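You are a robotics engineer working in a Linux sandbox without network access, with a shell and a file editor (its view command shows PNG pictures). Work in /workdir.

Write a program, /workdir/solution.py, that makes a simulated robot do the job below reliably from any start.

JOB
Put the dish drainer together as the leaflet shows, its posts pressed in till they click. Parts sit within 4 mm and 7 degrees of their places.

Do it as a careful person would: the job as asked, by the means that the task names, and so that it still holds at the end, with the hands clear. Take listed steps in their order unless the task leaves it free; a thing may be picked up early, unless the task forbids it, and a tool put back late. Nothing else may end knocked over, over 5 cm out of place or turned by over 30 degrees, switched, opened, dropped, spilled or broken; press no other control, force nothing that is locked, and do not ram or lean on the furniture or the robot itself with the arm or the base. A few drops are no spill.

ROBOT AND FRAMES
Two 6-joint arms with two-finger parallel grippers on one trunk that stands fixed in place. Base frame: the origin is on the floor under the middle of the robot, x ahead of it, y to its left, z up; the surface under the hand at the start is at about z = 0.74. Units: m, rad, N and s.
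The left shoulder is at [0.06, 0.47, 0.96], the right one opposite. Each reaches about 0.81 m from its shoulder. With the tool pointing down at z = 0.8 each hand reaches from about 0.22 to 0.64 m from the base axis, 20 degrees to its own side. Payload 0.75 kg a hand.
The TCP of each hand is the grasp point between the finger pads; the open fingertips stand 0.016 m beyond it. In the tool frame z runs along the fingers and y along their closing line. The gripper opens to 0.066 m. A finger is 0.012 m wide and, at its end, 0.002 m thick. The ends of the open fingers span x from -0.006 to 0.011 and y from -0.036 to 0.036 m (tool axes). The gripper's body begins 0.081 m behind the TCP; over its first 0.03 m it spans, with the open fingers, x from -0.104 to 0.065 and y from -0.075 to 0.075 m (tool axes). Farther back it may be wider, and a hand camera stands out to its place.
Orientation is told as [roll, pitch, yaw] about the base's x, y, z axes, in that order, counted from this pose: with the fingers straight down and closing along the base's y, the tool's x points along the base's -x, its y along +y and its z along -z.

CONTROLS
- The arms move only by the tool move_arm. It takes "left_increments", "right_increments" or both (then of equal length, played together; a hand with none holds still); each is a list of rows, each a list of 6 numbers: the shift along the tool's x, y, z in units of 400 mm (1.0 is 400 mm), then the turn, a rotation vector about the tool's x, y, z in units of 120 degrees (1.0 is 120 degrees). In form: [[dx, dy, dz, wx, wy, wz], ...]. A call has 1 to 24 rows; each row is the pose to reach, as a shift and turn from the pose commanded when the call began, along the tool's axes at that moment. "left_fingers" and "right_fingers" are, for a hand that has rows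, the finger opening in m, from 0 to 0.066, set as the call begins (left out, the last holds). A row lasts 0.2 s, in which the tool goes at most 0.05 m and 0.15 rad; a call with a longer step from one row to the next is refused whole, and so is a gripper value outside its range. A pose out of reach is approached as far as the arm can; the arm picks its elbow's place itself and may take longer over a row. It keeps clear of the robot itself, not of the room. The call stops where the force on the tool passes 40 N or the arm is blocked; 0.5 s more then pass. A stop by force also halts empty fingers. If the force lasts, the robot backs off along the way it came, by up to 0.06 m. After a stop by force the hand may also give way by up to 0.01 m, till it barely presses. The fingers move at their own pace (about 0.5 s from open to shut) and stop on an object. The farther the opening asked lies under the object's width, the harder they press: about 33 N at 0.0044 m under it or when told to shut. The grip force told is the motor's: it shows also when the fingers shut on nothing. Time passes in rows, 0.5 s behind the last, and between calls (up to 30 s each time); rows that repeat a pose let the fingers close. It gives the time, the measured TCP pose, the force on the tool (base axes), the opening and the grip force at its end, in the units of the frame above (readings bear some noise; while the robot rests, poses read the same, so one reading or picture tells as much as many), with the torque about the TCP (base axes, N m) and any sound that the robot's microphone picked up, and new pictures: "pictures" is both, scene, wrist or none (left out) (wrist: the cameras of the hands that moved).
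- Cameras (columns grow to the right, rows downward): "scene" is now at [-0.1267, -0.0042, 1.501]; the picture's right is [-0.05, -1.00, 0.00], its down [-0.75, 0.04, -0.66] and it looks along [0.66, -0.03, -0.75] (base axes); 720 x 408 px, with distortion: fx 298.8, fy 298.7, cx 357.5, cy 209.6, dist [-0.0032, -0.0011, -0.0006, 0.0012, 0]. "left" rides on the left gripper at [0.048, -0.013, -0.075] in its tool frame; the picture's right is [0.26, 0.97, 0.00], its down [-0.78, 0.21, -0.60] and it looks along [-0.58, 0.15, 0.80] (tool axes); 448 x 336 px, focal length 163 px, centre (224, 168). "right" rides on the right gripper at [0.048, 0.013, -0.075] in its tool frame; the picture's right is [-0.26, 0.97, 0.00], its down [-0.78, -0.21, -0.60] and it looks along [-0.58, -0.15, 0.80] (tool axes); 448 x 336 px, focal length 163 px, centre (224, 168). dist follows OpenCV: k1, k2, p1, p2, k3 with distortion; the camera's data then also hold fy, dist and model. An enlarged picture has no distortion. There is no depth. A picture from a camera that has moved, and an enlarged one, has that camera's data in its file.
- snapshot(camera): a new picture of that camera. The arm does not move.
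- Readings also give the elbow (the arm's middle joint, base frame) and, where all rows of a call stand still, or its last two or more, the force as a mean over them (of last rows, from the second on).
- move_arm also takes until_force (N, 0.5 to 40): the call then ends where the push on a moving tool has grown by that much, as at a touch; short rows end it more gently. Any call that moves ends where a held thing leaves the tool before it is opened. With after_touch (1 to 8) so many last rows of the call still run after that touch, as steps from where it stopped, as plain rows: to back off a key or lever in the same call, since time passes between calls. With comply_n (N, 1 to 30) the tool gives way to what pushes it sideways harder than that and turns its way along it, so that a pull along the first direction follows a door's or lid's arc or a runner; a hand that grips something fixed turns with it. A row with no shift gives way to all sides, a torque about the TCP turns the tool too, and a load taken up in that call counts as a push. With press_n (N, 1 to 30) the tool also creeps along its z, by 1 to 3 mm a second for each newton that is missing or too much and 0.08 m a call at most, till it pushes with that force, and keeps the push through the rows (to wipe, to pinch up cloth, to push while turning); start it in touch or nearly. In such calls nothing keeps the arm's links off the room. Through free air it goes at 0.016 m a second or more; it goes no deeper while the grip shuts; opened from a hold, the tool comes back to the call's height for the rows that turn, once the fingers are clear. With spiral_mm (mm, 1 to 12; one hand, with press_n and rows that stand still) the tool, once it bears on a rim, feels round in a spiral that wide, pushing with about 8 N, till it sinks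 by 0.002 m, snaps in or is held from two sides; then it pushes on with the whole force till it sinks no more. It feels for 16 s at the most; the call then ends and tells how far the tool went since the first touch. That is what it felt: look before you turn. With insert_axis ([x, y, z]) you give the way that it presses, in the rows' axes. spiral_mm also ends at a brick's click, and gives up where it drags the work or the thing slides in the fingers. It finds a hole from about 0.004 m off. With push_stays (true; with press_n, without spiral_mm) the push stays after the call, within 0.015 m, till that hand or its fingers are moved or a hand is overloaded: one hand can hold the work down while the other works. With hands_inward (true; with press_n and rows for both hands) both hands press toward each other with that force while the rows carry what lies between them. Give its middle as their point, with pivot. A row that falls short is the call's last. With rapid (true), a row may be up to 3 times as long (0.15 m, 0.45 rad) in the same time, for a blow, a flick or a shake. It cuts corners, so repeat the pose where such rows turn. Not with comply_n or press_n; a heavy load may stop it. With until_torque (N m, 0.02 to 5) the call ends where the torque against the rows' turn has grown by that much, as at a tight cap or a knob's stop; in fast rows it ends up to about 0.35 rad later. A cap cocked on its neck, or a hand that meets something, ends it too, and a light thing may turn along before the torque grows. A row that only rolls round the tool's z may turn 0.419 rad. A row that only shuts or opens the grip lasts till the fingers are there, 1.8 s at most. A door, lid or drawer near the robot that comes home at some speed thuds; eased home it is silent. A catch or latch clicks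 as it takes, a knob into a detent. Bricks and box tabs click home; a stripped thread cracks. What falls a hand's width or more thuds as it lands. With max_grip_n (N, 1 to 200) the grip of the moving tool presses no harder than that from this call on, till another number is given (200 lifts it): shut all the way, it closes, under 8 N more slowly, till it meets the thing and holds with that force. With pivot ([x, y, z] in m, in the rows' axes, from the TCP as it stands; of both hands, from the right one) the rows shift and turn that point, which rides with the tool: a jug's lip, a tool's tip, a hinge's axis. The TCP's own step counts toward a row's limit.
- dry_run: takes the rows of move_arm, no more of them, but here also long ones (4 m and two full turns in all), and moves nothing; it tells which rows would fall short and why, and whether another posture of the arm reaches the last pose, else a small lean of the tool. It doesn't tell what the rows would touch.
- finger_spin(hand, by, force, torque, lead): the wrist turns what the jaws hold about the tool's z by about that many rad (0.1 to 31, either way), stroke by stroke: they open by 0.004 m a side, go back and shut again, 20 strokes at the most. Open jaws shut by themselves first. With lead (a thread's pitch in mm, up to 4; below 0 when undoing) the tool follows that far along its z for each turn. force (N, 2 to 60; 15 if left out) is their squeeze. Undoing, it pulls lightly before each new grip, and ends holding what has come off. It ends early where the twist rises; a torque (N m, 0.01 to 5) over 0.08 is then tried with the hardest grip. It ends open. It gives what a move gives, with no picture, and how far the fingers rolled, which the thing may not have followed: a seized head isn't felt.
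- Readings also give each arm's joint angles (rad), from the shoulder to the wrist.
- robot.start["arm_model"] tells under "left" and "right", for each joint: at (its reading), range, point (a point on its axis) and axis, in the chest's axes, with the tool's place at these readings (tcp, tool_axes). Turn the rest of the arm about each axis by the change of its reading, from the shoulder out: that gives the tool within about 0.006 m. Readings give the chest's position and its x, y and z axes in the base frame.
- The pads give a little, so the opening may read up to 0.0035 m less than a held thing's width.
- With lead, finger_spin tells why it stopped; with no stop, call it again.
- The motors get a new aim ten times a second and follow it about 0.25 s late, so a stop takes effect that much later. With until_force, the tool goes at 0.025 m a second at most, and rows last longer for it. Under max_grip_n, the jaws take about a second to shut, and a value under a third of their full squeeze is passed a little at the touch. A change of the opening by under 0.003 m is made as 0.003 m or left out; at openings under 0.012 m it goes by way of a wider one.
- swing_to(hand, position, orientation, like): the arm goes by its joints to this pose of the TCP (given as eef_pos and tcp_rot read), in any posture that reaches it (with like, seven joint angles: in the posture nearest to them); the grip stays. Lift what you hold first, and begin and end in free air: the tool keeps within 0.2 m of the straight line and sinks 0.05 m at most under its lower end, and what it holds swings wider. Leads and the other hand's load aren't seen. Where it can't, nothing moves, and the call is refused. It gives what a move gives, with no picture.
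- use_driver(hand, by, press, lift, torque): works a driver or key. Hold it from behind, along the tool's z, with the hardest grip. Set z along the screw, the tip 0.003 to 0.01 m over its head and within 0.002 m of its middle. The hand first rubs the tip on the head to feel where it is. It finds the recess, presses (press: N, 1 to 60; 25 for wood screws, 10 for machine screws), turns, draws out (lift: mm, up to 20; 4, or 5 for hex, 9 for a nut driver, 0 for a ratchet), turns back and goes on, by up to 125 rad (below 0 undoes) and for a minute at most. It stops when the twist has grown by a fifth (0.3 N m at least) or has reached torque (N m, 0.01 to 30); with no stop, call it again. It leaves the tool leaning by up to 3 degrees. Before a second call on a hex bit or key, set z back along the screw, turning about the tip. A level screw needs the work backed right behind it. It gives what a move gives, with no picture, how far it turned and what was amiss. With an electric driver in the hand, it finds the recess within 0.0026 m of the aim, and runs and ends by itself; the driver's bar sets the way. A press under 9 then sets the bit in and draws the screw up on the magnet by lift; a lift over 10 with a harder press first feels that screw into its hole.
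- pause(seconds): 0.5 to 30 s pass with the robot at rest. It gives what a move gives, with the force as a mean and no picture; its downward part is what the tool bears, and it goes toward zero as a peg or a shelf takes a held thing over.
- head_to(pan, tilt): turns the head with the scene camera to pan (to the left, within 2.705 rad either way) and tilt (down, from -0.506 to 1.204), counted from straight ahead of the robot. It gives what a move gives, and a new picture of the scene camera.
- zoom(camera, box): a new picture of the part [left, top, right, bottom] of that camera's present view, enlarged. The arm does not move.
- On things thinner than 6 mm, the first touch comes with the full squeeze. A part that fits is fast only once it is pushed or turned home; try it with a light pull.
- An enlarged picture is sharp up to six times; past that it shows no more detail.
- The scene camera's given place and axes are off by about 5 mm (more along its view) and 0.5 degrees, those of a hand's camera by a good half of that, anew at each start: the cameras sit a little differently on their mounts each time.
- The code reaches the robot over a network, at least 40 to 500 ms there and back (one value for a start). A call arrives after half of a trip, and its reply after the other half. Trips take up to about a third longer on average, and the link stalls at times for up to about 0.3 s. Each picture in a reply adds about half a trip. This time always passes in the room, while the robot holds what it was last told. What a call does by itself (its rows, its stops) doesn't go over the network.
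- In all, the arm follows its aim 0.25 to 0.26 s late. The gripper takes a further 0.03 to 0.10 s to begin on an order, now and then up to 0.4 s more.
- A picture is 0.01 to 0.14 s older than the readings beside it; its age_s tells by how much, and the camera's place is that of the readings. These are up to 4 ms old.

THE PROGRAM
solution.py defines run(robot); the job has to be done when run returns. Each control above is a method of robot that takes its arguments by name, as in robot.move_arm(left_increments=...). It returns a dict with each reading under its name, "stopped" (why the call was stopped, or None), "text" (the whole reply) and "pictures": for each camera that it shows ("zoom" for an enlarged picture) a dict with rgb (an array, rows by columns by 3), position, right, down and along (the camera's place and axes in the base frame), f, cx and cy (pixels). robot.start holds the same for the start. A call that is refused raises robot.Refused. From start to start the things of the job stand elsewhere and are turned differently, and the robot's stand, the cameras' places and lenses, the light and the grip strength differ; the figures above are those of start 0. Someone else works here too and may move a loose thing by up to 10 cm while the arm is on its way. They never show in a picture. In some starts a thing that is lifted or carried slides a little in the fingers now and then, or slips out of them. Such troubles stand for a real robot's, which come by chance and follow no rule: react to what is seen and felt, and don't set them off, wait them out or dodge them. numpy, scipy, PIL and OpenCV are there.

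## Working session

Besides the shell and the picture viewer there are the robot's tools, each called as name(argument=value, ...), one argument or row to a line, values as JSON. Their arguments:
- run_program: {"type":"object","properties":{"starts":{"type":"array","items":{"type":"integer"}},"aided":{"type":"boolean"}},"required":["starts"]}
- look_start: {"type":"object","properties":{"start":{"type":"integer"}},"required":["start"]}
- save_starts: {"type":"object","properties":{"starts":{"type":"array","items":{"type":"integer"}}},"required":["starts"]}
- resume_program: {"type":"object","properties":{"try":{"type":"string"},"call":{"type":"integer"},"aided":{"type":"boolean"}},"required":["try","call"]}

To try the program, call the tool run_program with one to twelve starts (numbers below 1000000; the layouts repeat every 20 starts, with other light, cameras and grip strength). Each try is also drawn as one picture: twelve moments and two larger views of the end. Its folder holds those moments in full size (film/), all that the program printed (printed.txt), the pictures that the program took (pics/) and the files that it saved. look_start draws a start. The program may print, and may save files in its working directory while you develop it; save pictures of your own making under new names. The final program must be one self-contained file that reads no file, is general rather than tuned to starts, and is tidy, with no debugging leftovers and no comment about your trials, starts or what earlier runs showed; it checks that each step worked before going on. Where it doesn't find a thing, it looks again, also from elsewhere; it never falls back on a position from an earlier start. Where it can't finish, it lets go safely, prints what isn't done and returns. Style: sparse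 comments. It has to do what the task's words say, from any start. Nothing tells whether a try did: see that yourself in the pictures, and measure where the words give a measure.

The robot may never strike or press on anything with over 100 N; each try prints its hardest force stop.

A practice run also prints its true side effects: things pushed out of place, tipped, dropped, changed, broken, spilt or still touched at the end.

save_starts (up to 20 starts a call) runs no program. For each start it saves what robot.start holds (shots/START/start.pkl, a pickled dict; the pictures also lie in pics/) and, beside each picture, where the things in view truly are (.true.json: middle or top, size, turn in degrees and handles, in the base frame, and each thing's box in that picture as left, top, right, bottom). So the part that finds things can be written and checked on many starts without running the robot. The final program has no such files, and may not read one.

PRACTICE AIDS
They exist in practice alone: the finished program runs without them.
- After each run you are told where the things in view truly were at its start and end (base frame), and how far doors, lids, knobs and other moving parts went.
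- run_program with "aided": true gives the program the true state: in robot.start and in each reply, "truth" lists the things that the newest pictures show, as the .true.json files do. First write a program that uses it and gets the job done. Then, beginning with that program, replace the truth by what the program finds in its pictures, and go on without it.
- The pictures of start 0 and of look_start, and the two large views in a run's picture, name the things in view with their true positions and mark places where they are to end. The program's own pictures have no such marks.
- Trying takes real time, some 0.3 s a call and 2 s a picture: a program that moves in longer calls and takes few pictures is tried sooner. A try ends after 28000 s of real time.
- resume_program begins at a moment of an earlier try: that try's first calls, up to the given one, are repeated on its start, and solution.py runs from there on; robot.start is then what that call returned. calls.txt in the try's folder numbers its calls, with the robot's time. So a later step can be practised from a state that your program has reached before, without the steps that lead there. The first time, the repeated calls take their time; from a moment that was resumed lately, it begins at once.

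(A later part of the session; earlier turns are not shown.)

```bash
cd /workdir/dev; sed -n 400,433p s1_core.py; sed -n 1,20p s2_models.py; cat s3_belief.py s4_rig.py
```

```text
            Z = RNG.normal(size=(tries if spread == spreads[0] else 300, len(scale))) @ root.T
            Z[0] = 0
            S = score(Z)
            for keep, size in ((40, 1.0), (30, 0.8), (20, 0.6), (10, 0.45), (6, 0.3), (4, 0.2)):
                best = np.argsort(-S)[:keep]
                new = Z[RNG.choice(best, 300)] + size * RNG.normal(size=(300, len(scale))) @ local.T
                Z, S = np.vstack([Z[best], new]), np.r_[S[best], score(new)]
            self.x = self.x + Z[S.argmax()] * self.sigma
        return self

    def refine(self, reaches=(4, 3, 2, 2, 1.5)):
        scale = np.where(self.sigma > 0, self.sigma, 1)
        for reach in reaches:
            sights = self.seen()
            if not sights:
                self.support = 0.0
                break
            A = np.vstack([(s.jacobian(self.x, self.sigma) * s.normal[:, :, None]).sum(1) for s in sights])
            found = [s.offsets(reach) for s in sights]
            d, clear = (np.concatenate(c) for c in zip(*found))
            trust = np.concatenate([s.weight / (1 + (0.25 * MM * s.view.f / s.depth) ** 2) for s in sights])
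            z = np.zeros(len(scale))
            for _ in range(5):
                w = trust * clear / (1 + ((d - A @ z) / (0.35 * reach)) ** 2) ** 2
                H = A.T @ (A * w[:, None]) + np.eye(len(z))
                z = np.linalg.solve(H, A.T @ (w * d) - self.x / scale)
            self.x = self.x + z * self.sigma
            self.cov = np.linalg.inv(H) * np.outer(self.sigma, self.sigma)
            hits = clear * (np.abs(d - A @ z) < 1.2)
            self.support, self.count = hits.mean(), len(hits)
            for s, h in zip(sights, np.split(hits, np.cumsum([len(s.E) for s in sights])[:-1])):
                s.hits = h
        return self


# ---------------------------------------------------------------- the gripper

def mm(*v):
    return np.array(v, float) * MM


def slab(lo, hi, step=5):
    """Points on the surface of a box given in mm."""
    axes = [np.linspace(a, b, int(np.ceil((b - a) / step)) + 1) for a, b in zip(lo, hi)]
    P = np.stack(np.meshgrid(*axes), -1).reshape(-1, 3)
    return P[((P == lo) | (P == hi)).any(1)] * MM


def rod(a, b, r):
    cube = corners(-r * np.ones(3), r * np.ones(3))
    return solid(np.vstack([a + cube, b + cube]))




# ---------------------------------------------------------------- belief

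def spread_of(shift_mm, turn_deg):
    return np.r_[np.broadcast_to(shift_mm, 3) * MM, np.broadcast_to(turn_deg, 3) * DEG]


class Belief:
    """One Gaussian over the calibrations (vectors) and the poses of things (frames)."""

    def __init__(self):
        self.value, self.index, self.cov = {}, {}, np.zeros((0, 0))

    def put(self, key, value, sigma):
        sigma = np.asarray(sigma, float)
        if key not in self.index:
            self.index[key] = slice(len(self.cov), len(self.cov) + len(sigma))
            self.cov = np.pad(self.cov, (0, len(sigma)))
        i = self.index[key]
        self.value[key] = value
        self.cov[i, :] = self.cov[:, i] = 0
        self.cov[i, i] = np.diag(sigma ** 2) if sigma.ndim == 1 else sigma

    def loosen(self, key, sigma):
        i = self.index[key]
        self.cov[i, i] += np.diag(sigma ** 2) if sigma.ndim == 1 else sigma

    def sigma(self, key):
        return np.sqrt(np.diag(self.cov)[self.index[key]])

    def stepped(self, key, dx):
        v = self.value[key]
        return nudged(v, dx) if v.ndim == 2 else v + dx

    def jacobian(self, pose, keys):
        H = np.zeros((6, len(self.cov)))
        T = pose(self.value)
        for key in keys:
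            i = self.index[key]
            for k, e in enumerate(np.eye(i.stop - i.start)):
                D = pose({**self.value, key: self.stepped(key, 1e-4 * e)})
                W = D[:3, :3] @ T[:3, :3].T
                H[:, i.start + k] = 1e4 * np.r_[D[:3, 3] - T[:3, 3], (W - W.T)[[2, 0, 1], [1, 2, 0]] / 2]
        return T, H

    def absorb(self, H, root, fit):
        """Takes in a fit of the quantity H.state + noise = root.x."""
        gain = np.linalg.solve(root, H @ self.cov).T
        dx = gain @ fit.x
        self.cov = self.cov - gain @ (np.eye(len(fit.x)) - fit.cov) @ gain.T
        for key, i in self.index.items():
            self.value[key] = self.stepped(key, dx[i])

    def snapshot(self):
        return dict(self.value), self.cov.copy()

    def restore(self, saved):
        self.value.update(saved[0])
        n = len(saved[1])
        self.cov[:n, :] = self.cov[:, :n] = 0
        self.cov[:n, :n] = saved[1]


# ---------------------------------------------------------------- arms

JOINTS = [0, 1, 3, 4, 5, 6]


class Chain:
    """Kinematics of one arm as its motors tell it."""

    def __init__(self, model, chest):
        self.range = np.array(model["range"])[JOINTS]
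        axis, point = unit(np.array(model["axis"])[JOINTS]), np.array(model["point"])[JOINTS] + chest
        T = np.eye(4)
        axes, points = [], []
        for a, p, q in zip(axis, point, np.array(model["at"])[JOINTS]):
            axes.append(T[:3, :3] @ a)
            points.append(apply(T, p))
            R = rot(-q * a)
            T = T @ frame(p - R @ p, R)
        T = T @ frame(np.array(model["tcp"]) + chest, Rotation.from_matrix(np.array(model["tool_axes"]).T).as_matrix())
        self.sign = np.sign([a[k] for a, k in zip(axes, (2, 1, 1, 2, 1, 2))])
        self.shoulder = points[1]
        self.upper = (points[2] - points[1]) * (1, 0, 1)
        self.fore = norm(points[4] - points[2])
        self.hand = norm(T[:3, 3] - points[4])
        self.tool = np.round(T[:3, :3])

    def links(self, q):
        a = q * self.sign
        R = rot(a[0] * EZ) @ rot(a[1] * EY)
        elbow = self.shoulder + R @ self.upper
        R = R @ rot(a[2] * EY)
        wrist = elbow + self.fore * R[:, 2]
        R = R @ rot(a[3] * EZ) @ rot(a[4] * EY) @ rot(a[5] * EZ)
        return elbow, wrist, frame(wrist + self.hand * R[:, 2], R @ self.tool)

    def forward(self, q):
        return self.links(q)[2]

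    def inverse(self, T):
        """Joints for one pose or a stack of them (elbow up, wrist bent down), and the wrist's distance."""
        d = T[..., :3, 3] - self.hand * T[..., :3, 2] - self.shoulder
        l1, l2, far = norm(self.upper), self.fore, norm(d)
        waist = np.arctan2(d[..., 1], d[..., 0])
        aim = np.arctan2(np.hypot(d[..., 0], d[..., 1]), d[..., 2])
        upper = aim - np.arccos(np.clip((l1 ** 2 + far ** 2 - l2 ** 2) / (2 * l1 * far), -1, 1))
        fore = aim + np.arccos(np.clip((l2 ** 2 + far ** 2 - l1 ** 2) / (2 * l2 * far), -1, 1))
        upper = upper - np.arctan2(self.upper[0], self.upper[2])
        arm = Rotation.from_euler("ZY", np.c_[np.ravel(waist), np.ravel(fore)]).as_matrix().reshape(T[..., :3, :3].shape)
        W = np.swapaxes(arm, -1, -2) @ T[..., :3, :3] @ self.tool.T
        roll, spin = np.arctan2(W[..., 1, 2], W[..., 0, 2]), np.arctan2(W[..., 2, 1], -W[..., 2, 0])
        bend = np.arccos(np.clip(W[..., 2, 2], -1, 1))
        return np.stack([waist, upper, fore - upper, roll, bend, spin], -1) * self.sign, far


class Arm:
    """An arm whose true pose is its reading corrected by joint offsets and a shift of its base.

    Friction and sag keep each joint off its command by a lead, which lies at an end of its slack while it moves.
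    """
    STIFFNESS = np.array([200, 300, 200, 50, 90, 15])

    def __init__(self, side, start, belief):
        self.name, self.belief, self.holder = side, belief, None
        self.out = 1 if side == "left" else -1
        self.wall = 0.595 if side == "left" else 0.7
        self.chain = Chain(start["arm_model"][side], np.array(start["chest position"]))
        belief.put(side, np.zeros(15), np.r_[np.array([1.2, 0.6, 0.6, 3, 2.5, 3]) * DEG, [5 * MM] * 3, spread_of((2, 2, 4), 0.4)])
        self.read(start)
        self.whole = View(start["pictures"][side])
        self.mount = inv(self.reading) @ self.whole.told
        self.command = self.reading
        self.lead = np.zeros(6)
        self.ratings = {}

    def read(self, reply):
        side = self.name
        R = Rotation.from_euler("xyz", reply[side + "_tcp_rot"]).as_matrix() @ DOWN
        self.reading = frame(reply[side + "_eef_pos"], R)
        self.q, self.angles = self.chain.inverse(self.reading)[0], reply[side + "_joint angles"]
        self.force = np.array(reply.get(side + "_mean force", reply[side + "_ft_force"]), float)
        self.width = reply[side + "_grip_width"]

    def true(self, q, values=None):
        cal = (values or self.belief.value)[self.name]
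        T = self.chain.forward(q + cal[:6])
        T[:3, 3] += cal[6:9]
        return T

    @property
    def pose(self):
        return self.true(self.q)

    def lens(self, values):
        return self.mount @ twist(values[self.name][9:])

    def joints(self, T):
        cal = self.belief.value[self.name]
        T = np.array(T)
        T[..., :3, 3] -= cal[6:9]
        q, far = self.chain.inverse(T)
        return q - cal[:6], far

    def comfort(self, T):
        """Joints for the pose or poses, and a cost that is infinite out of reach."""
        q, far = self.joints(T)
        lo, hi = self.chain.range.T
        ok = ((q > lo + 0.05) & (q < hi - 0.05)).all(-1) & (far < 0.596) & (far > 0.16)
        ok &= (q[..., 4] > 0.25) & (np.abs(q[..., 3]) < 1.45) & (np.abs(q[..., 0]) < 2.0)
        ok &= self.out * apply_each(T, -self.chain.hand * EZ)[..., 1] < self.wall - 0.085
        cost = (np.maximum(far - 0.565, 0) / 0.03) ** 2 + 0.4 * q[..., 3] ** 2 + (np.maximum(0.6 - q[..., 4], 0) / 0.35) ** 2
        return q, np.where(ok, cost, np.inf)

    def slope(self, point):
        """How the tool's `point` and its orientation move with each joint."""
        here = self.pose @ frame(point)
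        return 1e4 * np.array([gap(here, self.true(self.q + 1e-4 * u) @ frame(point)) for u in np.eye(6)]).T

    def slack(self, q):
        """The least and the greatest lead at which each joint stands still."""
        reach = norm((self.chain.links(q)[1] - self.chain.shoulder)[:2])
        return 1e-3 * np.array([(-2, -6.5 - 78 * reach, -8, -3, -2.5, -3), (2, 3.5 - 20 * reach, 0, 3, 1.5, 3)])

    def taken_up(self, q, step):
        """The commands' lead with the slack against `step` taken up."""
        lead, (least, most) = self.lead.copy(), self.slack(q)
        for j, play in ((1, 0.006), (2, 0.002), (4, 0.002)):
            if step[j] > (8e-4 if j == 1 else 2e-3) and lead[j] < most[j] - play:
                lead[j] = most[j]
            if step[j] < -2e-3 and lead[j] > least[j] + play:
                lead[j] = least[j]
        return lead

    def free_lead(self):
        """The commands' lead without any push."""
        least, most = self.slack(self.q)
        return np.clip(self.lead, least - 0.002, most + 0.002)

    def rows(self, path):
        """The poses to command so that the joints go through `path`."""
        poses, at, self.lead = [self.command], self.q, self.free_lead()
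        for q in path:
            self.lead = self.taken_up(q, q - at)
            self.lead[1] = np.clip(self.lead[1], *self.slack(q)[:, 1])
            poses += self.bridge(poses[-1], self.chain.forward(q + self.lead))
            at = q
        return poses[1:]

    @staticmethod
    def bridge(A, B):
        x = gap(A, B)
        n = int(max(norm(x[:3]) / 0.048, norm(x[3:]) / 0.145)) + 1
        return [nudged(A, x * k / n) for k in range(1, n + 1)]

    def miss(self, T, point):
        return gap(self.pose @ frame(point), T @ frame(point))

    def step_for(self, wish, point, scale=spread_of(0.5, 0.4), freedom=(0.05,) * 6):
        """The joint step that best moves the tool's `point` by `wish`."""
        J = self.slope(point) / scale[:, None]
        return np.linalg.solve(J.T @ J + np.diag(np.power(freedom, -2)), J.T @ (wish / scale))


# ---------------------------------------------------------------- moving and looking

class Trouble(Exception):
    """A step went wrong; `thing` may not be where it was believed."""

    def __init__(self, message, thing=None):
        super().__init__(message)
        self.thing = thing


class Thing:
    """Its pose is kept relative to its holder: an arm, another thing, or None for the room."""

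    def __init__(self, name, shape):
        self.name, self.shape = name, shape
        self.known = self.clicked = False
        self.holder = self.seat = self.grasp = None

    def chain(self):
        links = [self]
        while links[-1].holder:
            links.append(links[-1].holder)
        return links


class Rig:
    """The robot's calls, and what its pictures tell about where things are."""

    def __init__(self, robot):
        self.robot = robot
        self.belief = Belief()
        self.belief.put("scene", np.zeros(6), spread_of(7, 0.6))
        self.arms = {side: Arm(side, robot.start, self.belief) for side in ("left", "right")}
        self.scene = View(robot.start["pictures"]["scene"])
        self.things = []
        self.clicks = 0

    def take(self, reply):
        for arm in self.arms.values():
            arm.read(reply)
        self.clicks += any(word in str(reply.get("heard")) for word in ("snap", "click"))
        return reply

    def held(self, arm):
        return next((t for t in self.things if t.holder is arm), None)

    def lose(self, part):
        self.put(part, self.where(part), spread_of(5, 5))
        part.known, part.seat = False, None

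    def check_grips(self):
        for arm in self.arms.values():
            part = self.held(arm)
            if part and arm.width < max(part.grasp.width - 5 * MM, 0.8 * MM):
                self.lose(part)
                raise Trouble("the %s has slipped out of the fingers" % part.name, part)

    def anchor(self, arm):
        """Commands the arm outright to rest where it is, as the robot's own record of the command can shift."""
        lead = arm.free_lead()
        lead[1] = arm.slack(arm.q)[:, 1].mean()
        T = arm.chain.forward(arm.q + lead)
        orientation = Rotation.from_matrix(T[:3, :3] @ DOWN).as_euler("xyz")
        try:
            reply = self.take(self.robot.swing_to(hand=arm.name, position=T[:3, 3].tolist(),
                                                  orientation=orientation.tolist(), like=list(arm.angles)))
            arm.command = arm.reading if reply["stopped"] else T
        except self.robot.Refused as e:
            note("REFUSED", e)  # DEV
            pass
        arm.lead = arm.chain.inverse(arm.command)[0] - arm.q

    def send(self, poses, hold=0, width=None, **options):
        """Commands each arm in `poses` through its list; returns why the motion stopped, if it did."""
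        total = max(map(len, poses.values())) + hold
        for first in range(0, total, 24):
            call = dict(options)
            for arm, P in poses.items():
                P = (P + P[-1:] * total)[first:min(first + 24, total)]
                steps = [untwist(inv(arm.command) @ T) / np.repeat([0.4, 120 * DEG], 3) for T in P]
                call[arm.name + "_increments"] = np.round(steps, 7).tolist()
                if width is not None and first == 0:
                    call[arm.name + "_fingers"] = float(np.clip(width, 0, 0.066))
                arm.command = P[-1]
            reply = self.take(self.robot.move_arm(**call))
            for arm in self.arms.values():
                if reply["stopped"] and arm in poses:
                    arm.command = arm.reading
                arm.lead = arm.chain.inverse(arm.command)[0] - arm.q
                if arm in poses and np.abs(arm.lead[[2, 4]]).max() > 0.075 and norm(arm.force) < 12:
                    note("ADRIFT", arm.lead * 1e3, arm.force)  # DEV
                    self.anchor(arm)
            self.check_grips()
            if reply["stopped"]:
                return reply["stopped"]
        return None

    def follow(self, arm, path, **options):
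        """Takes the arm through a list of joint angles."""
        before = arm.q
        stopped = self.send({arm: arm.rows(path)}, hold=1, **options)
        self.belief.loosen(arm.name, np.r_[[2e-4] * 6, [0.3 * MM] * 3, np.zeros(6)] * np.sqrt(norm(arm.q - before)))
        return stopped

    @staticmethod
    def eased(n):
        t = np.arange(1, n + 1) / n
        return t * t * (3 - 2 * t)

    def joint_line(self, arm, q0, q1, pace=0.028):
        x = gap(arm.chain.forward(q0), arm.chain.forward(q1))
        n = int(max(norm(x[:3]) / pace, norm(x[3:]) / 0.09, np.abs(q1 - q0).max() / 0.1)) + 2
        return [q0 + (q1 - q0) * t for t in self.eased(n)]

    def nudge(self, arm, step, hold=0, **options):
        """Adds a step to the joint commands, so that what a joint lags behind is kept."""
        lead = arm.taken_up(arm.q, step)
        x = gap(arm.reading, arm.chain.forward(arm.q + step))
        n = 2 + int(max(norm(x[:3]) / 0.005, norm(x[3:]) / 0.03))
        poses = [arm.command]
        for t in np.arange(1, n + 1) / n:
            poses += arm.bridge(poses[-1], arm.chain.forward(arm.q + lead + t * step))
        return self.send({arm: poses[1:]}, hold, **options)

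    def glide(self, arm, T, point=np.zeros(3), stride=0.015, within=0.003):
        """Takes the tool's `point` straight to its place in T, step by step; True once it is there."""
        way = arm.miss(T, point)[:3]
        for _ in range(int(norm(way) / stride) + 9):
            miss = arm.miss(T, point)
            if norm(miss[:3] * (1, 1, 0.7)) < within and norm(miss[3:]) < 7 * within:
                return True
            ahead = miss[:3] @ unit(way)
            wish = 0.7 * miss
            wish[:3] += unit(way) * (np.clip(0.9 * ahead, -stride, stride) - 0.7 * ahead)
            if self.nudge(arm, arm.step_for(wish, point)) or -arm.force @ unit(way) > 14:
                note("  glide blocked", arm.force)  # DEV
                break
        return False

    def push(self, arm, point, force):
        """Adds to the commands what makes the tool's `point` push with `force` more."""
        step = arm.slope(point)[:3].T @ force / arm.STIFFNESS
        return self.send({arm: arm.bridge(arm.command, arm.chain.forward(arm.q + arm.lead + step))}, hold=2)

    def relax(self, arm):
        """Takes off any push, leaving the shoulder in the middle of its slack."""
        arm.lead[1] = arm.slack(arm.q)[:, 1].mean()
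        self.follow(arm, [arm.q])

    def grip(self, arm, width, rows=4, **options):
        return self.send({arm: [arm.command]}, hold=rows, width=width, **options)

    def put(self, thing, T, sigma, holder=None):
        """Sets the thing's pose in the room, and what it rides on."""
        thing.holder, thing.known = holder, True
        self.belief.put(thing.name, inv(self.where(holder)) @ T, sigma)

    def where(self, thing, values=None):
        values = values or self.belief.value
        if thing is None:
            return np.eye(4)
        if isinstance(thing, Arm):
            return thing.true(thing.q, values)
        return self.where(thing.holder, values) @ values[thing.name]

    def hull(self, thing):
        return apply(self.where(thing), thing.shape.hull)

    def eye(self, camera, values=None):
        values = values or self.belief.value
        if camera == "scene":
            return nudged(self.scene.told, values["scene"])
        arm = self.arms[camera]
        return arm.true(arm.q, values) @ arm.lens(values)

    def view(self, camera, picture):
        view = View(picture)
        view.camera, view.pose, view.robot = camera, self.eye(camera), self.robot_solids(camera)
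        return view

    def zoom(self, camera, points, margin=0.02, most=5.5):
        """An enlarged picture that holds the world points, as far as the camera sees them."""
        whole = self.scene if camera == "scene" else self.arms[camera].whole
        P = apply(inv(self.eye(camera)), points)
        size = np.array([whole.w, whole.h], float)
        uv, pad = whole.pixels(P), margin * whole.f / np.maximum(P[:, 2:], 0.05)
        lo, hi = np.clip((uv - pad).min(0), 0, size), np.clip((uv + pad).max(0), 0, size)
        share = min(max(((hi - lo) / size).max(), 1 / most), 0.95)
        middle = np.clip((lo + hi) / 2, share * size / 2, size - share * size / 2)
        window = np.r_[middle - share * size / 2, middle + share * size / 2]
        return self.view(camera, self.robot.zoom(camera=camera, box=window.round(1).tolist())["pictures"]["zoom"])

    def robot_solids(self, camera):
        solids = [Trunk.plate]
        for side, arm in self.arms.items():
            solids += placed(arm.pose, Gripper.fingers(arm.width) + (Gripper.body if side != camera else []))
            elbow, wrist, _ = arm.chain.links(arm.q)
            solids.append(rod(elbow, wrist, 0.035))
        return solids

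    def blockers(self, view, but):
        solids = list(view.robot)
        for other in self.things:
            if other.known and other not in but:
                solids += placed(self.where(other), other.shape.solids)
        return placed(inv(self.eye(view.camera)), solids)

    def prior(self, view, thing):
        """The thing in the camera's frame, its slope by the state, and the noise beside the state."""
        camera = view.camera
        if thing.holder and thing.holder.name == camera:
            def pose(values):
                return inv(thing.holder.lens(values)) @ values[thing.name]
            shake = spread_of(0.05, 0.02)
        else:
            def pose(values):
                return inv(self.eye(camera, values)) @ self.where(thing, values)
            shake = spread_of(0.1, 0.005) if camera == "scene" else spread_of(0.2, 0.08)
        T, H = self.belief.jacobian(pose, {camera} | {link.name for link in thing.chain()})
        lever = np.eye(6)
        lever[:3, 3:] = np.cross(T[:3, 3], np.eye(3))
        noise = lever @ np.diag(shake ** 2) @ lever.T + np.diag(spread_of((0.2, 0.2, 0.2 + 1.5 * norm(T[:3, 3])), 0.12) ** 2)
        return T, H, noise

    def match(self, views, thing, slack=None, tries=1500):
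        """Fits the thing to the views, starting from the belief widened by `slack`; `accept` takes the result in."""
        priors = [self.prior(view, thing) for view in views]
        H = np.vstack([p[1] for p in priors])
        slack = np.zeros((6, 6)) if slack is None else slack
        own = H[:, self.belief.index[thing.name]]
        S = H @ self.belief.cov @ H.T + own @ slack @ own.T + block_diag(*[p[2] for p in priors])
        root = np.linalg.cholesky(S)
        sights = [Sight(view, thing.shape.visible, lambda x, T=p[0], L=root[6 * k:6 * k + 6]: nudged(T, L @ x), self.blockers(view, [thing]))
                  for k, (view, p) in enumerate(zip(views, priors))]
        fit = Fit(sights, np.ones(len(root))).find(tries)

        def accept():
            self.belief.loosen(thing.name, slack)
            self.belief.absorb(H, root, fit)
        fit.accept = accept
        return fit

    def play(self, thing, shift_mm, turn_deg, point=None):
        """A covariance for a thing that shifts and turns about `point`, by amounts along its own axes."""
        R = self.belief.value[thing.name][:3, :3]
        L = block_diag(R, R)
        L[:3, 3:] = np.cross(R.T, -R @ (thing.shape.middle if point is None else point)).T
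        return L @ np.diag(spread_of(shift_mm, turn_deg) ** 2) @ L.T

    def observe(self, views, thing, *slacks, gain=0.05):
        """Updates the thing from the views, allowing it ever more play till it fits well."""
        best = None
        for k, slack in enumerate(slacks or [None]):
            fit = self.match(views, thing, slack, 1500 * (k + 1))
            note("  see", thing.name, [v.camera for v in views], k, fit)  # DEV
            if fit.count > 20 and fit.support > (best.support + gain if best else thing.shape.trust):
                best = fit
                if fit.support > thing.shape.trust + 0.14:
                    break
        if best:
            best.accept()
        return best is not None

    def calibrate_fingers(self, arm):
        view = self.zoom(arm.name, apply(arm.pose, mm((0, -45, 0), (0, 45, 0), (0, 0, 16))), 0.012)
        T, H = self.belief.jacobian(lambda values: inv(arm.lens(values)), [arm.name])
        root = np.linalg.cholesky(H @ self.belief.cov @ H.T + np.diag(spread_of(0.3, 0.3) ** 2))
        edges = Gripper.edges(arm.width)
        fit = Fit([Sight(view, lambda eye: edges, lambda x: nudged(T, root @ x))], np.ones(6)).find(3000)
        note("  fingers", arm.name, fit)  # DEV
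        if fit.support > 0.7:
            self.belief.absorb(H, root, fit)
        return fit.support > 0.7
```

```bash
cd /workdir/dev; cat s5_plan.py s6_find.py d_log.py x7.py g4.py g5.py
```

```text
# ---------------------------------------------------------------- planning

class Seat:
    """A place in a host, or on the table; a part rises by `depth` mm before it is free of it."""

    def __init__(self, host, x, y, z, depth, yaw=0.0):
        self.host, self.pose, self.depth = host, flat(*mm(x, y, z), yaw), depth * MM


BACK = 0.05


class Room:
    """What a hand and its load have to keep clear of, as things stand."""

    def __init__(self, rig, arm, but=()):
        clouds = [Trunk.cloud]
        self.flats = Trunk.solids + list(rig.keep_out) + [np.array([[0, -a.out, 0, a.wall]]) for a in rig.arms.values()]
        for thing in rig.things:
            if thing.known and not any(link in but or link is arm for link in thing.chain()):
                T = rig.where(thing)
                clouds.append(apply(T, thing.shape.cloud))
                self.flats += placed(T, thing.shape.flats)
        clouds += [apply(other.pose, Gripper.cloud(other.width)) for other in rig.arms.values() if arm and other is not arm]
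        self.cloud = np.vstack(clouds)

    def around(self, p, radius):
        return self.cloud[norm(self.cloud - p) < radius]

    def floor(self, P):
        return min(P[:, 2].min() - TABLE, distance(P, self.flats))

    def clearance(self, T, width, load=None, cloud=None):
        """`load` is a shape and its pose in the tool's frame."""
        P = apply(inv(T), self.cloud if cloud is None else cloud)
        least = min(Gripper.distance(P, width), self.floor(apply(T, Gripper.outline(width))))
        if load:
            shape, held = load
            P = apply(inv(held), P)
            least = min(least, distance(P[norm(P - shape.middle) < 0.11], [shape.envelope]), self.floor(apply(T @ held, shape.hull)))
        return least


def crowding(clearance):
    return np.inf if clearance < 1.5 * MM else (max(9 * MM - clearance, 0) / (4 * MM)) ** 2


class Access:
    """What it costs each arm to hold a shape at a pose, by grasp and by turn of the shape's symmetry."""

    def __init__(self, rig, thing, pose, rise, grasps=None):
        self.grasps = grasps or thing.shape.grasps
        self.holds = np.array([thing.shape.turns @ g.pose for g in self.grasps])
        self.tools = pose @ self.holds
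        self.lift = rise * pose[:3, 2]
        self.room = Room(rig, None, [thing])
        self.near = self.room.around(pose[:3, 3], 0.3)
        self.own = thing.shape.cloud
        self.reach = {}
        for arm in rig.arms.values():
            stops = [self.tools, self.tools @ frame(-BACK * EZ), frame(self.lift) @ self.tools]
            self.reach[arm] = np.max([arm.comfort(T)[1] for T in stops], 0)
        self.fit = np.full(self.tools.shape[:2], np.nan)

    def check(self, f, s):
        g, T = self.grasps[f], self.tools[f, s]
        stops = ((T, g.opening), (along(T, -BACK / 2), g.opening), (along(T, -BACK), g.opening), (frame(self.lift) @ T, g.width))
        cost = 0.0
        for tool, width in stops:
            cost = max(cost, crowding(self.room.clearance(tool, width, cloud=self.near)))
            if np.isinf(cost):
                break
        self.fit[f, s] = cost

    def cost(self, arm):
        """Hopeful where the room has not been checked yet."""
        return self.reach[arm] + np.nan_to_num(self.fit, nan=0.0, posinf=np.inf)

    def checked(self, f, s):
        if not np.isnan(self.fit[f, s]):
            return True
        self.check(f, s)
        return False


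class Planner(Rig):
    keep_out = ()
    PARK = (0.32, 0.46, 1.02)

    def other(self, arm):
        return next(a for a in self.arms.values() if a is not arm)

    def load(self, arm):
        part = self.held(arm)
        return part and (part.shape, self.belief.value[part.name])

    def rating(self, arm, shape):
        """The grasps' own costs, raised where the hand's camera would not see the part's feet."""
        if shape not in arm.ratings:
            costs = []
            for g in shape.grasps:
                P = apply(inv(g.pose), shape.feet)
                seen = arm.whole.inside(arm.whole.pixels(apply(inv(arm.mount), P)), 8) & ~hidden(arm.mount[:3, 3], P, Gripper.fingers(g.width))
                fits = Gripper.distance(apply(inv(g.pose), shape.cloud), g.opening) > 3 * MM
                costs.append(g.cost + 1.2 * (1 - seen.mean()) + 1.5 * (not seen.any()) if fits else np.inf)
            arm.ratings[shape] = np.array(costs)
        return arm.ratings[shape]

    def direct(self, arm, shape, source, target):
        """The cheapest grasp that serves at both ends: (cost, grasp index, turn at the source)."""
        own = self.rating(arm, shape)
        while True:
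            a, b = source.cost(arm), target.cost(arm)
            total = own + 0.6 * a.min(1) + b.min(1)
            f = total.argmin()
            if np.isinf(total[f]) or (source.checked(f, a[f].argmin()) and target.checked(f, b[f].argmin())):
                return total[f], f, a[f].argmin()

    def easiest(self, arm, access):
        """The cheapest way to hold the shape there: (cost, grasp index, turn)."""
        own = np.array([g.cost for g in access.grasps])[:, None]
        while True:
            total = own + access.cost(arm)
            f, s = np.unravel_index(total.argmin(), total.shape)
            if np.isinf(total[f, s]) or access.checked(f, s):
                return total[f, s], f, s

    def lifted(self, arm, q, height, load):
        """Joints that put the hand and its load above `height`, drawn in as far as the reach needs."""
        T = arm.true(q)
        low = apply(T, Gripper.outline(arm.width))[:, 2].min()
        if load:
            low = min(low, apply(T @ load[1], load[0].hull)[:, 2].min())
        if low >= height:
            return q
        T = raised(T, height - low)
        inward = unit((arm.chain.shoulder - T[:3, 3]) * (1, 1, 0))
        for k in range(30):
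            q, far = arm.joints(frame(0.005 * k * inward) @ T)
            if far < 0.59:
                break
        return q

    def route(self, arm, goal, width, margin):
        """Joint waypoints to `goal` by the lowest way that is clear."""
        room, load = Room(self, arm), self.load(arm)
        ends = [(arm.true(q)[:3, 3], room.clearance(arm.true(q), width, load)) for q in (arm.q, goal)]
        best = None
        for height in TABLE + np.array([0, 0.05, 0.07, 0.09, 0.11, 0.13, 0.15, 0.18, 0.22]):
            stops = [arm.q, self.lifted(arm, arm.q, height, load), self.lifted(arm, goal, height, load), goal]
            short = 0.0
            for q0, q1 in zip(stops, stops[1:]):
                for q in self.joint_line(arm, q0, q1, 0.02) if q0 is not q1 else []:
                    T = arm.true(q)
                    need = min([margin] + [c - 1.5 * MM + 0.2 * norm(T[:2, 3] - p[:2]) for p, c in ends])
                    short = max(short, need - room.clearance(T, width, load))
            if best is None or short < max(best[0] - MM, 1e-9):
                best = short, stops
            if short <= 0:
                break
        note("  route", arm.name, "h %.2f short %.1f" % (height, best[0] / MM))  # DEV
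        if best[0] > 0.6 * margin:
            raise Trouble("there is no clear way for the %s hand" % arm.name)
        return best[1]

    def lift_out(self, arm):
        """Raises a load that is still in or against something."""
        part = self.held(arm)
        for _ in range(7):
            if not part or distance(apply(inv(self.where(part)), Room(self, arm).cloud), [part.shape.envelope]) > 2.5 * MM:
                break
            self.relax(arm)
            self.glide(arm, raised(arm.pose, 0.018), self.belief.value[part.name][:3, 3], 0.008, 0.004)

    def watch(self, thing):
        fit = self.match([self.zoom("scene", self.hull(thing))], thing, self.play(thing, 1, 0.3))
        note("  watch", thing.name, fit)  # DEV
        if fit.count > 60 and fit.support < 0.75 * thing.shape.trust:
            raise Trouble("the %s has been moved" % thing.name, thing)

    def travel(self, arm, T, width=None, margin=0.022, beside=None):
        """Takes the hand to T; before it goes down there, it checks that the thing `beside` has stayed in place."""
        self.lift_out(arm)
        stops = self.route(arm, arm.joints(T)[0], max(arm.width, width or 0), margin)
        legs = [self.joint_line(arm, q0, q1) if q0 is not q1 else [] for q0, q1 in zip(stops, stops[1:])]
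        descends = beside and legs[1] and arm.true(stops[2])[2, 3] > T[2, 3] + 0.02
        for k, path in enumerate([legs[0] + legs[1], legs[2]] if descends else [sum(legs, [])]):
            if k:
                self.watch(beside.chain()[-1])
            if self.follow(arm, path, width=None if k else width):
                raise Trouble("the %s hand was stopped on its way" % arm.name)

    def parking(self, arm):
        return frame(np.array(self.PARK) * (1, arm.out, 1), DOWN)

    def aimed(self, arm, eye, target):
        """The easiest pose that has the hand's camera at `eye`, looking past the fingers at `target`."""
        ray, way = unit(np.array([-0.12, 0, 1])), unit(target - eye)
        R = Rotation.align_vectors([way], [ray])[0].as_matrix()
        poses = np.array([frame(eye, rot(a * way) @ R) @ frame(-arm.mount[:3, 3]) for a in np.arange(12) * np.pi / 6])
        q, cost = arm.comfort(poses)
        cost = cost + 0.3 * q[:, 5] ** 2
        return poses[cost.argmin()] if np.isfinite(cost.min()) else None

    def go(self, arm, T, margin=0.022):
        if norm(arm.pose[:3, 3] - T[:3, 3]) > 0.04 or norm(gap(arm.pose, T)[3:]) > 0.15:
            self.travel(arm, T, margin=margin)


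# ---------------------------------------------------------------- finding things

def moved_edges(T, E):
    return np.c_[apply(T, E[:, :3]), E[:, 3:6] @ T[:3, :3].T, E[:, 6:9] @ T[:3, :3].T, E[:, 9:]]


def on_table(P):
    return (P[..., 0] > 0.17) & (P[..., 0] < 0.8) & (np.abs(P[..., 1]) < 0.66)


def scan(view, edges, shape, rests, keep):
    """The places on the table where a shape's edges meet most of the picture's."""
    radius = norm(shape.hull - shape.middle).max()
    centre = view.on_level((view.w / 2, view.h / 2), TABLE)[0]
    per_metre = view.f / norm(centre - view.pose[:3, 3])
    spread = min((4, 8, 16), key=lambda s: abs(np.log(s / per_metre / max(0.006, 0.07 * radius))))
    grid = np.mgrid[0:view.w:0.7 * spread, 0:view.h:0.7 * spread].reshape(2, -1).T
    back, found = inv(view.pose), []
    for rest, period in rests:
        middle = apply(rest, shape.middle)
        places = view.on_level(grid, middle[2])
        places = places[on_table(places) & (view.rays(grid)[:, 2] < -0.2)]
        if not len(places):
            continue
        at = places.mean(0)
        shifts = ((places - at) @ back[:3, :3].T).astype(np.float32)
        for yaw in np.linspace(0, period, int(period * radius * per_metre / spread / 1.3) + 1, endpoint=False):
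            T = flat(*at, yaw) @ frame(-middle) @ rest
            sight = Sight(view, edges, lambda x: back @ T)
            if sight.prepare(None) < 10:
                continue
            rows = slice(None, None, 1 + len(sight.E) // 110)
            P = apply(back @ T, sight.E[rows, :3]).astype(np.float32)
            score = np.concatenate([sight.evidence(view.pixels(P + some[:, None]), spread, rows)
                                    for some in np.array_split(shifts, 1 + len(shifts) // 1500)]) / len(P)
            for _ in range(2):
                k = score.argmax()
                found.append((score[k], frame(places[k] - at) @ T))
                score[norm(places - places[k]) < 0.025] = -1
    best = []
    for score, T in sorted(found, key=lambda c: -c[0]):
        if len(best) < keep and all(norm(apply(T, shape.hull) - apply(U, shape.hull)).max() > 0.025 for _, U in best):
            best.append((score, T))
    return best


class Finder(Planner):
    def outline(self, thing):
        """The edges of a thing and of what stands in it."""
        members = [(t.shape, self.belief.value[t.name]) for t in self.things if t.holder is thing]
        members.append((thing.shape, np.eye(4)))
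        solids = [placed(T, shape.solids) for shape, T in members]

        def edges(eye):
            parts = [moved_edges(T, shape.visible(apply(inv(T), eye))) for shape, T in members]
            return np.vstack([E[~hidden(eye, E[:, :3], sum(solids[:k] + solids[k + 1:], []))] for k, E in enumerate(parts)])
        return edges

    def family(self, thing):
        return [t for t in self.things if thing in t.chain()]

    def overview(self):
        return [self.zoom("scene", [(x, y + s, TABLE) for x in (0.25, 0.72) for s in (-0.25, 0.25)], 0.0) for y in (0.33, 0.0, -0.33)]

    def candidates(self, thing, views, rests, loose):
        edges, shape, found = self.outline(thing), thing.shape, []
        rough = sorted(((score, T, view) for view in views for score, T in scan(view, edges, shape, rests, 5)), key=lambda c: -c[0])
        for _, T, view in rough[:6]:
            def pose(x, T=T):
                return nudged(T @ frame(shape.middle), x) @ frame(-shape.middle)
            sight = Sight(view, edges, lambda x: inv(view.pose) @ pose(x), self.blockers(view, self.family(thing)))
            fit = Fit([sight], loose).search([8, 4, 2], 2000).refine()
            shown = fit.count / len(edges(apply(inv(pose(fit.x)), view.pose[:3, 3])))
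            found.append((fit.support * min(1.0, 0.4 + shown), pose(fit.x)))
            note("  cand", thing.name, "%.2f" % _, found[-1][1][:3, 3], "%.0f" % (yaw_of(found[-1][1]) / DEG), fit)  # DEV
        return sorted(found, key=lambda c: -c[0])

    def locate(self, thing, views, fallen=False):
        """Looks for a thing on the table, and confirms it in a closer picture."""
        shape, camera = thing.shape, views[0].camera
        large = bool(shape.floors)
        loose = spread_of((8, 8, 3), (0.5, 0.5, 3)) if large else spread_of((8, 8, 6), (7, 7, 6))
        for view in views:
            view.pose, view.cache = self.eye(camera), {}
        for support, T in self.candidates(thing, views, shape.rests(fallen), loose)[:2]:
            if support < 0.7 * shape.trust:
                break
            saved = self.belief.snapshot()
            if large:
                eye = self.eye(camera)[:3, 3]
                p = eye + (T[:3, 3] - eye) * (TABLE - eye[2]) / (T[2, 3] - eye[2])
                self.put(thing, flat(*p, yaw_of(T)), spread_of((15, 15, 0.3), (0.05, 0.05, 2)))
            else:
                self.put(thing, T, spread_of(6, 4))
            if self.observe([self.zoom(camera, self.hull(thing))], thing):
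                for member in self.family(thing):
                    member.known = True
                return True
            self.belief.restore(saved)
        for member in self.family(thing):
            member.known = False
        return False

    def free_arms(self, p):
        return sorted((a for a in self.arms.values() if not self.held(a)), key=lambda a: norm(a.chain.shoulder - p))

    def seat_pose(self, seat):
        return self.where(seat.host) @ seat.pose

    def seated(self, part, seat):
        """The part's pose if it sat exactly in the seat."""
        return min(self.seat_pose(seat) @ part.shape.turns, key=lambda T: norm(gap(T, self.where(part))[3:]))

    def confirm(self, thing, arm=None):
        """Whether the thing is in its seat or about where it is believed, as seen from above and by the arm's camera."""
        views = [self.zoom(camera, self.hull(thing)) for camera in ["scene"] + ([arm.name] if arm else [])]
        if thing.shape.floors:
            return self.observe(views, thing, self.play(thing, (1, 1, 0), (0, 0, 0.3)), self.play(thing, (8, 8, 0), (0, 0, 3)))
        if thing.seat:
            saved = self.belief.snapshot()
            self.put(thing, self.seated(thing, thing.seat), spread_of(0.9, 1.0), thing.seat.host)
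            if self.observe(views, thing, None, self.play(thing, 4, 4), gain=0.12):
                return True
            self.belief.restore(saved)
        return self.observe(views, thing, self.play(thing, 0.7, 0.7), self.play(thing, 4, 4))

    def peer(self, arm, target):
        """Brings the hand's camera to look down at `target` from its own side."""
        T = self.aimed(arm, target + 0.14 * unit((arm.chain.shoulder - target) * (1, 1, 0)) + (1.06 - target[2]) * EZ, target)
        if T is not None:
            self.go(arm, T, 0.04)
        return T is not None

    def look_closer(self, thing):
        target = self.hull(thing).mean(0)
        for arm in self.free_arms(target):
            seen = self.peer(arm, target) and self.confirm(thing, arm)
            self.go(arm, self.parking(arm), 0.04)
            if seen:
                return True
        return False

    def search(self, thing):
        """Looks all over the table, from above and then with the hands' cameras."""
        last = self.hull(thing).mean(0)
        fallen = thing.grasp is not None
        if self.locate(thing, self.overview(), fallen):
            return
        spots = [np.array([x, y, TABLE]) for x in (0.33, 0.52) for y in (-0.38, -0.13, 0.13, 0.38)]
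        for spot in sorted(spots, key=lambda p: norm(p - last)):
            for arm in self.free_arms(spot)[:1]:
                self.go(self.other(arm), self.parking(self.other(arm)), 0.04)
                area = spot + corners((-0.16, -0.16, 0), (0.16, 0.16, 0.05))
                if self.peer(arm, spot) and self.locate(thing, [self.zoom(arm.name, area)], fallen):
                    return self.go(arm, self.parking(arm), 0.04)
        raise Trouble("the %s was not found" % thing.name)


import pickle,time,traceback
np.set_printoptions(precision=2,suppress=True,linewidth=200)
NOTES=[]
def note(*a):
    t=' '.join('s%.2f n%d x%.1f'%(x.support,x.count,norm(x.x/np.where(x.sigma>0,x.sigma,1))) if isinstance(x,Fit) else str(x) for x in a)
    NOTES.append('%4d %s'%(len(LOG.log)-1+OFFSET if LOG else 0,t))
    if not t.startswith(' ') and not t.startswith('FETCH') and not t.startswith('DELI') or not LOG: print(NOTES[-1])
LOG=None
class Logged:
    def __init__(s,r): s.r=r; s.start=r.start; s.Refused=r.Refused; s.log=[('start',{},r.start,None)]; s.rig=None; s.truth=r.start.get('truth')
    def __getattr__(s,name):
        def f(**k):
            st=(dict(s.rig.belief.value),{t.name:(t.holder and t.holder.name,t.known) for t in s.rig.things})
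            r=getattr(s.r,name)(**k)
            if r.get('truth') and r.get('pictures'): s.truth=r['truth']
            s.log.append((name,k,{**r,'pictures':{c:{a:b for a,b in p.items() if a!='rgb'} for c,p in r.get('pictures',{}).items()}},st))
            odd=[l for l in r['text'].split('\n') if name=='move_arm' and not l.startswith(('left','right','clock','chest','head','stops so far','hardest press','stopped in'))]
            if odd or r.get('stopped'): note(' TEXT',r.get('stopped'),odd)
            return r
        return f
    def save(s):
        pickle.dump(s.log,open('log.pkl','wb')); open('notes.txt','w').write('\n'.join(NOTES)+'\n')
def main(job): job.work()
import io,types
class _P(pickle.Pickler):
    def persistent_id(s,o):
        if isinstance(o,type) and globals().get(o.__name__) is o and o.__module__==Job.__module__: return ('c',o.__name__)
        if o is LOG: return ('log',)
        if isinstance(o,View): o.cache={}; o.rgb=None
class _U(pickle.Unpickler):
    def persistent_load(s,p): return LOG if p[0]=='log' else globals()[p[1]]
def checkpoint(job):
    if LOG: _P(open('state_%d.pkl'%(len(LOG.log)-1+OFFSET),'wb')).dump(job)
OFFSET=0; RESUME=None
def run(robot):
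    global LOG,OFFSET
    LOG=Logged(robot); t=time.process_time()
    try:
        if RESUME:
            import glob
            job=_U(open('/workdir/runs/%s/state_%d.pkl'%RESUME,'rb')).load(); OFFSET=RESUME[1]
        else: job=Job(LOG)
        LOG.rig=job; main(job)
    except Exception: note('ERROR',' | '.join(l.strip() for l in traceback.format_exc().split('\n') if l.startswith('  File') or not l.startswith(' '))[-300:])
    finally: note('cpu %.0f calls %d'%(time.process_time()-t,len(LOG.log))); LOG.save()
def drop(job, part, seat, rng):
    arm=part.holder
    stop,turn=job.choose(part,job.stops(part,seat))
    T=job.tool_for(part,stop,turn,stop.depth+0.018)
    job.lift_out(arm)
    stops=job.route(arm,arm.joints(T)[0],arm.width,0.022)
    path=[q for q0,q1 in zip(stops,stops[1:]) if q0 is not q1 for q in job.joint_line(arm,q0,q1)]
    k=int(rng.uniform(0.15,0.85)*len(path))
    job.follow(arm,path[:k]); at=job.hull(part).mean(0); job.lose(part)
    job.follow(arm,path[k:k+2],width=min(part.grasp.width+0.02,0.066)); job.anchor(arm)
    job.glide(arm,raised(arm.pose,0.04),np.zeros(3),0.03,0.01)
    for a in job.arms.values(): job.go(a,job.parking(a),0.04)
    spot=np.r_[at[:2],TABLE]; area=spot+corners((-0.14,-0.14,0),(0.14,0.14,0.05))
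    job.zoom('scene',area)
    note('DROP',part.name,at,'%d/%d'%(k,len(path)))
    if job.peer(arm,spot): job.zoom(arm.name,area); job.go(arm,job.parking(arm),0.04)
def main(job):
    rng=np.random.default_rng(int(1e4*abs(job.robot.start['right_eef_pos'][0]+job.robot.start['left_eef_pos'][1])))
    job.survey(); (hoops,hs),(_,ds),(_,cs),(divs,vs),(posts,ps)=job.steps
    for part,seat in ((posts[0],ps[2]),(divs[1],cs[0]),(hoops[0],hs[4]),(job.dish,ds[0]),(posts[1],ps[3]),(hoops[1],hs[1]),(job.cup,cs[0])):
        try:
            for _ in range(3):
                if not isinstance(part.holder,Arm): job.fetch([part],seat)
            drop(job,part,seat,rng)
        except Trouble as e:
            note('TROUBLE',e)
            for a in job.arms.values():
                if job.held(a): job.lose(job.held(a)); job.grip(a,0.066); job.anchor(a)
            try: job.regroup([])
            except Trouble as e: note('TROUBLE',e)
from off import *
import re
def drops(run):
    return [(int(m.group(1)),m.group(2),np.array(m.group(3).split(),float)) for l in open(folder(run)+'/notes.txt') for m in [re.match(r'\s*(\d+) DROP (.*) \[(.*)\]',l)] if m]
if __name__=='__main__':
    ims=[]
    for s in (1,2,4,5,9,13):
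        run='032:%d'%s; L=load(run)
        for i,name,at in drops(run):
            im=bright(View(L[i][2]['pictures']['zoom'])); im=cv2.resize(im[:,120:600],(280,240),interpolation=cv2.INTER_AREA)
            cv2.putText(im,'%d %s'%(s,name),(3,14),0,0.5,(255,0,0),1); ims.append(im)
    save('v',tile(ims,7))
    print(L[i][2]['truth'][:3])
from g4 import *
def sample(run,i,name):
    L=load(run); g,v=replay(L,i); g.by={t.name:t for t in g.things}
    g.earlier=[v[k] for k in (3,4,5,6,7) if k in v and v[k].camera=='scene' and L[k][0]=='zoom'][:3]
    return g,v[i],L
if __name__=='__main__':
    ims=[]
    for s in (2,5,13):
        run='032:%d'%s
        for i,name,at in drops(run)[:6]:
            g,v,L=sample(run,i,name); m=v.changes(g.earlier)
            im=bright(v); im[~m]//=3; ims.append(cv2.resize(im,(480,272),interpolation=cv2.INTER_AREA))
    print([(k,L[k][0]) for k in range(10)])
    save('v',tile(ims[::2]+ims[1::2][:3],4))
```

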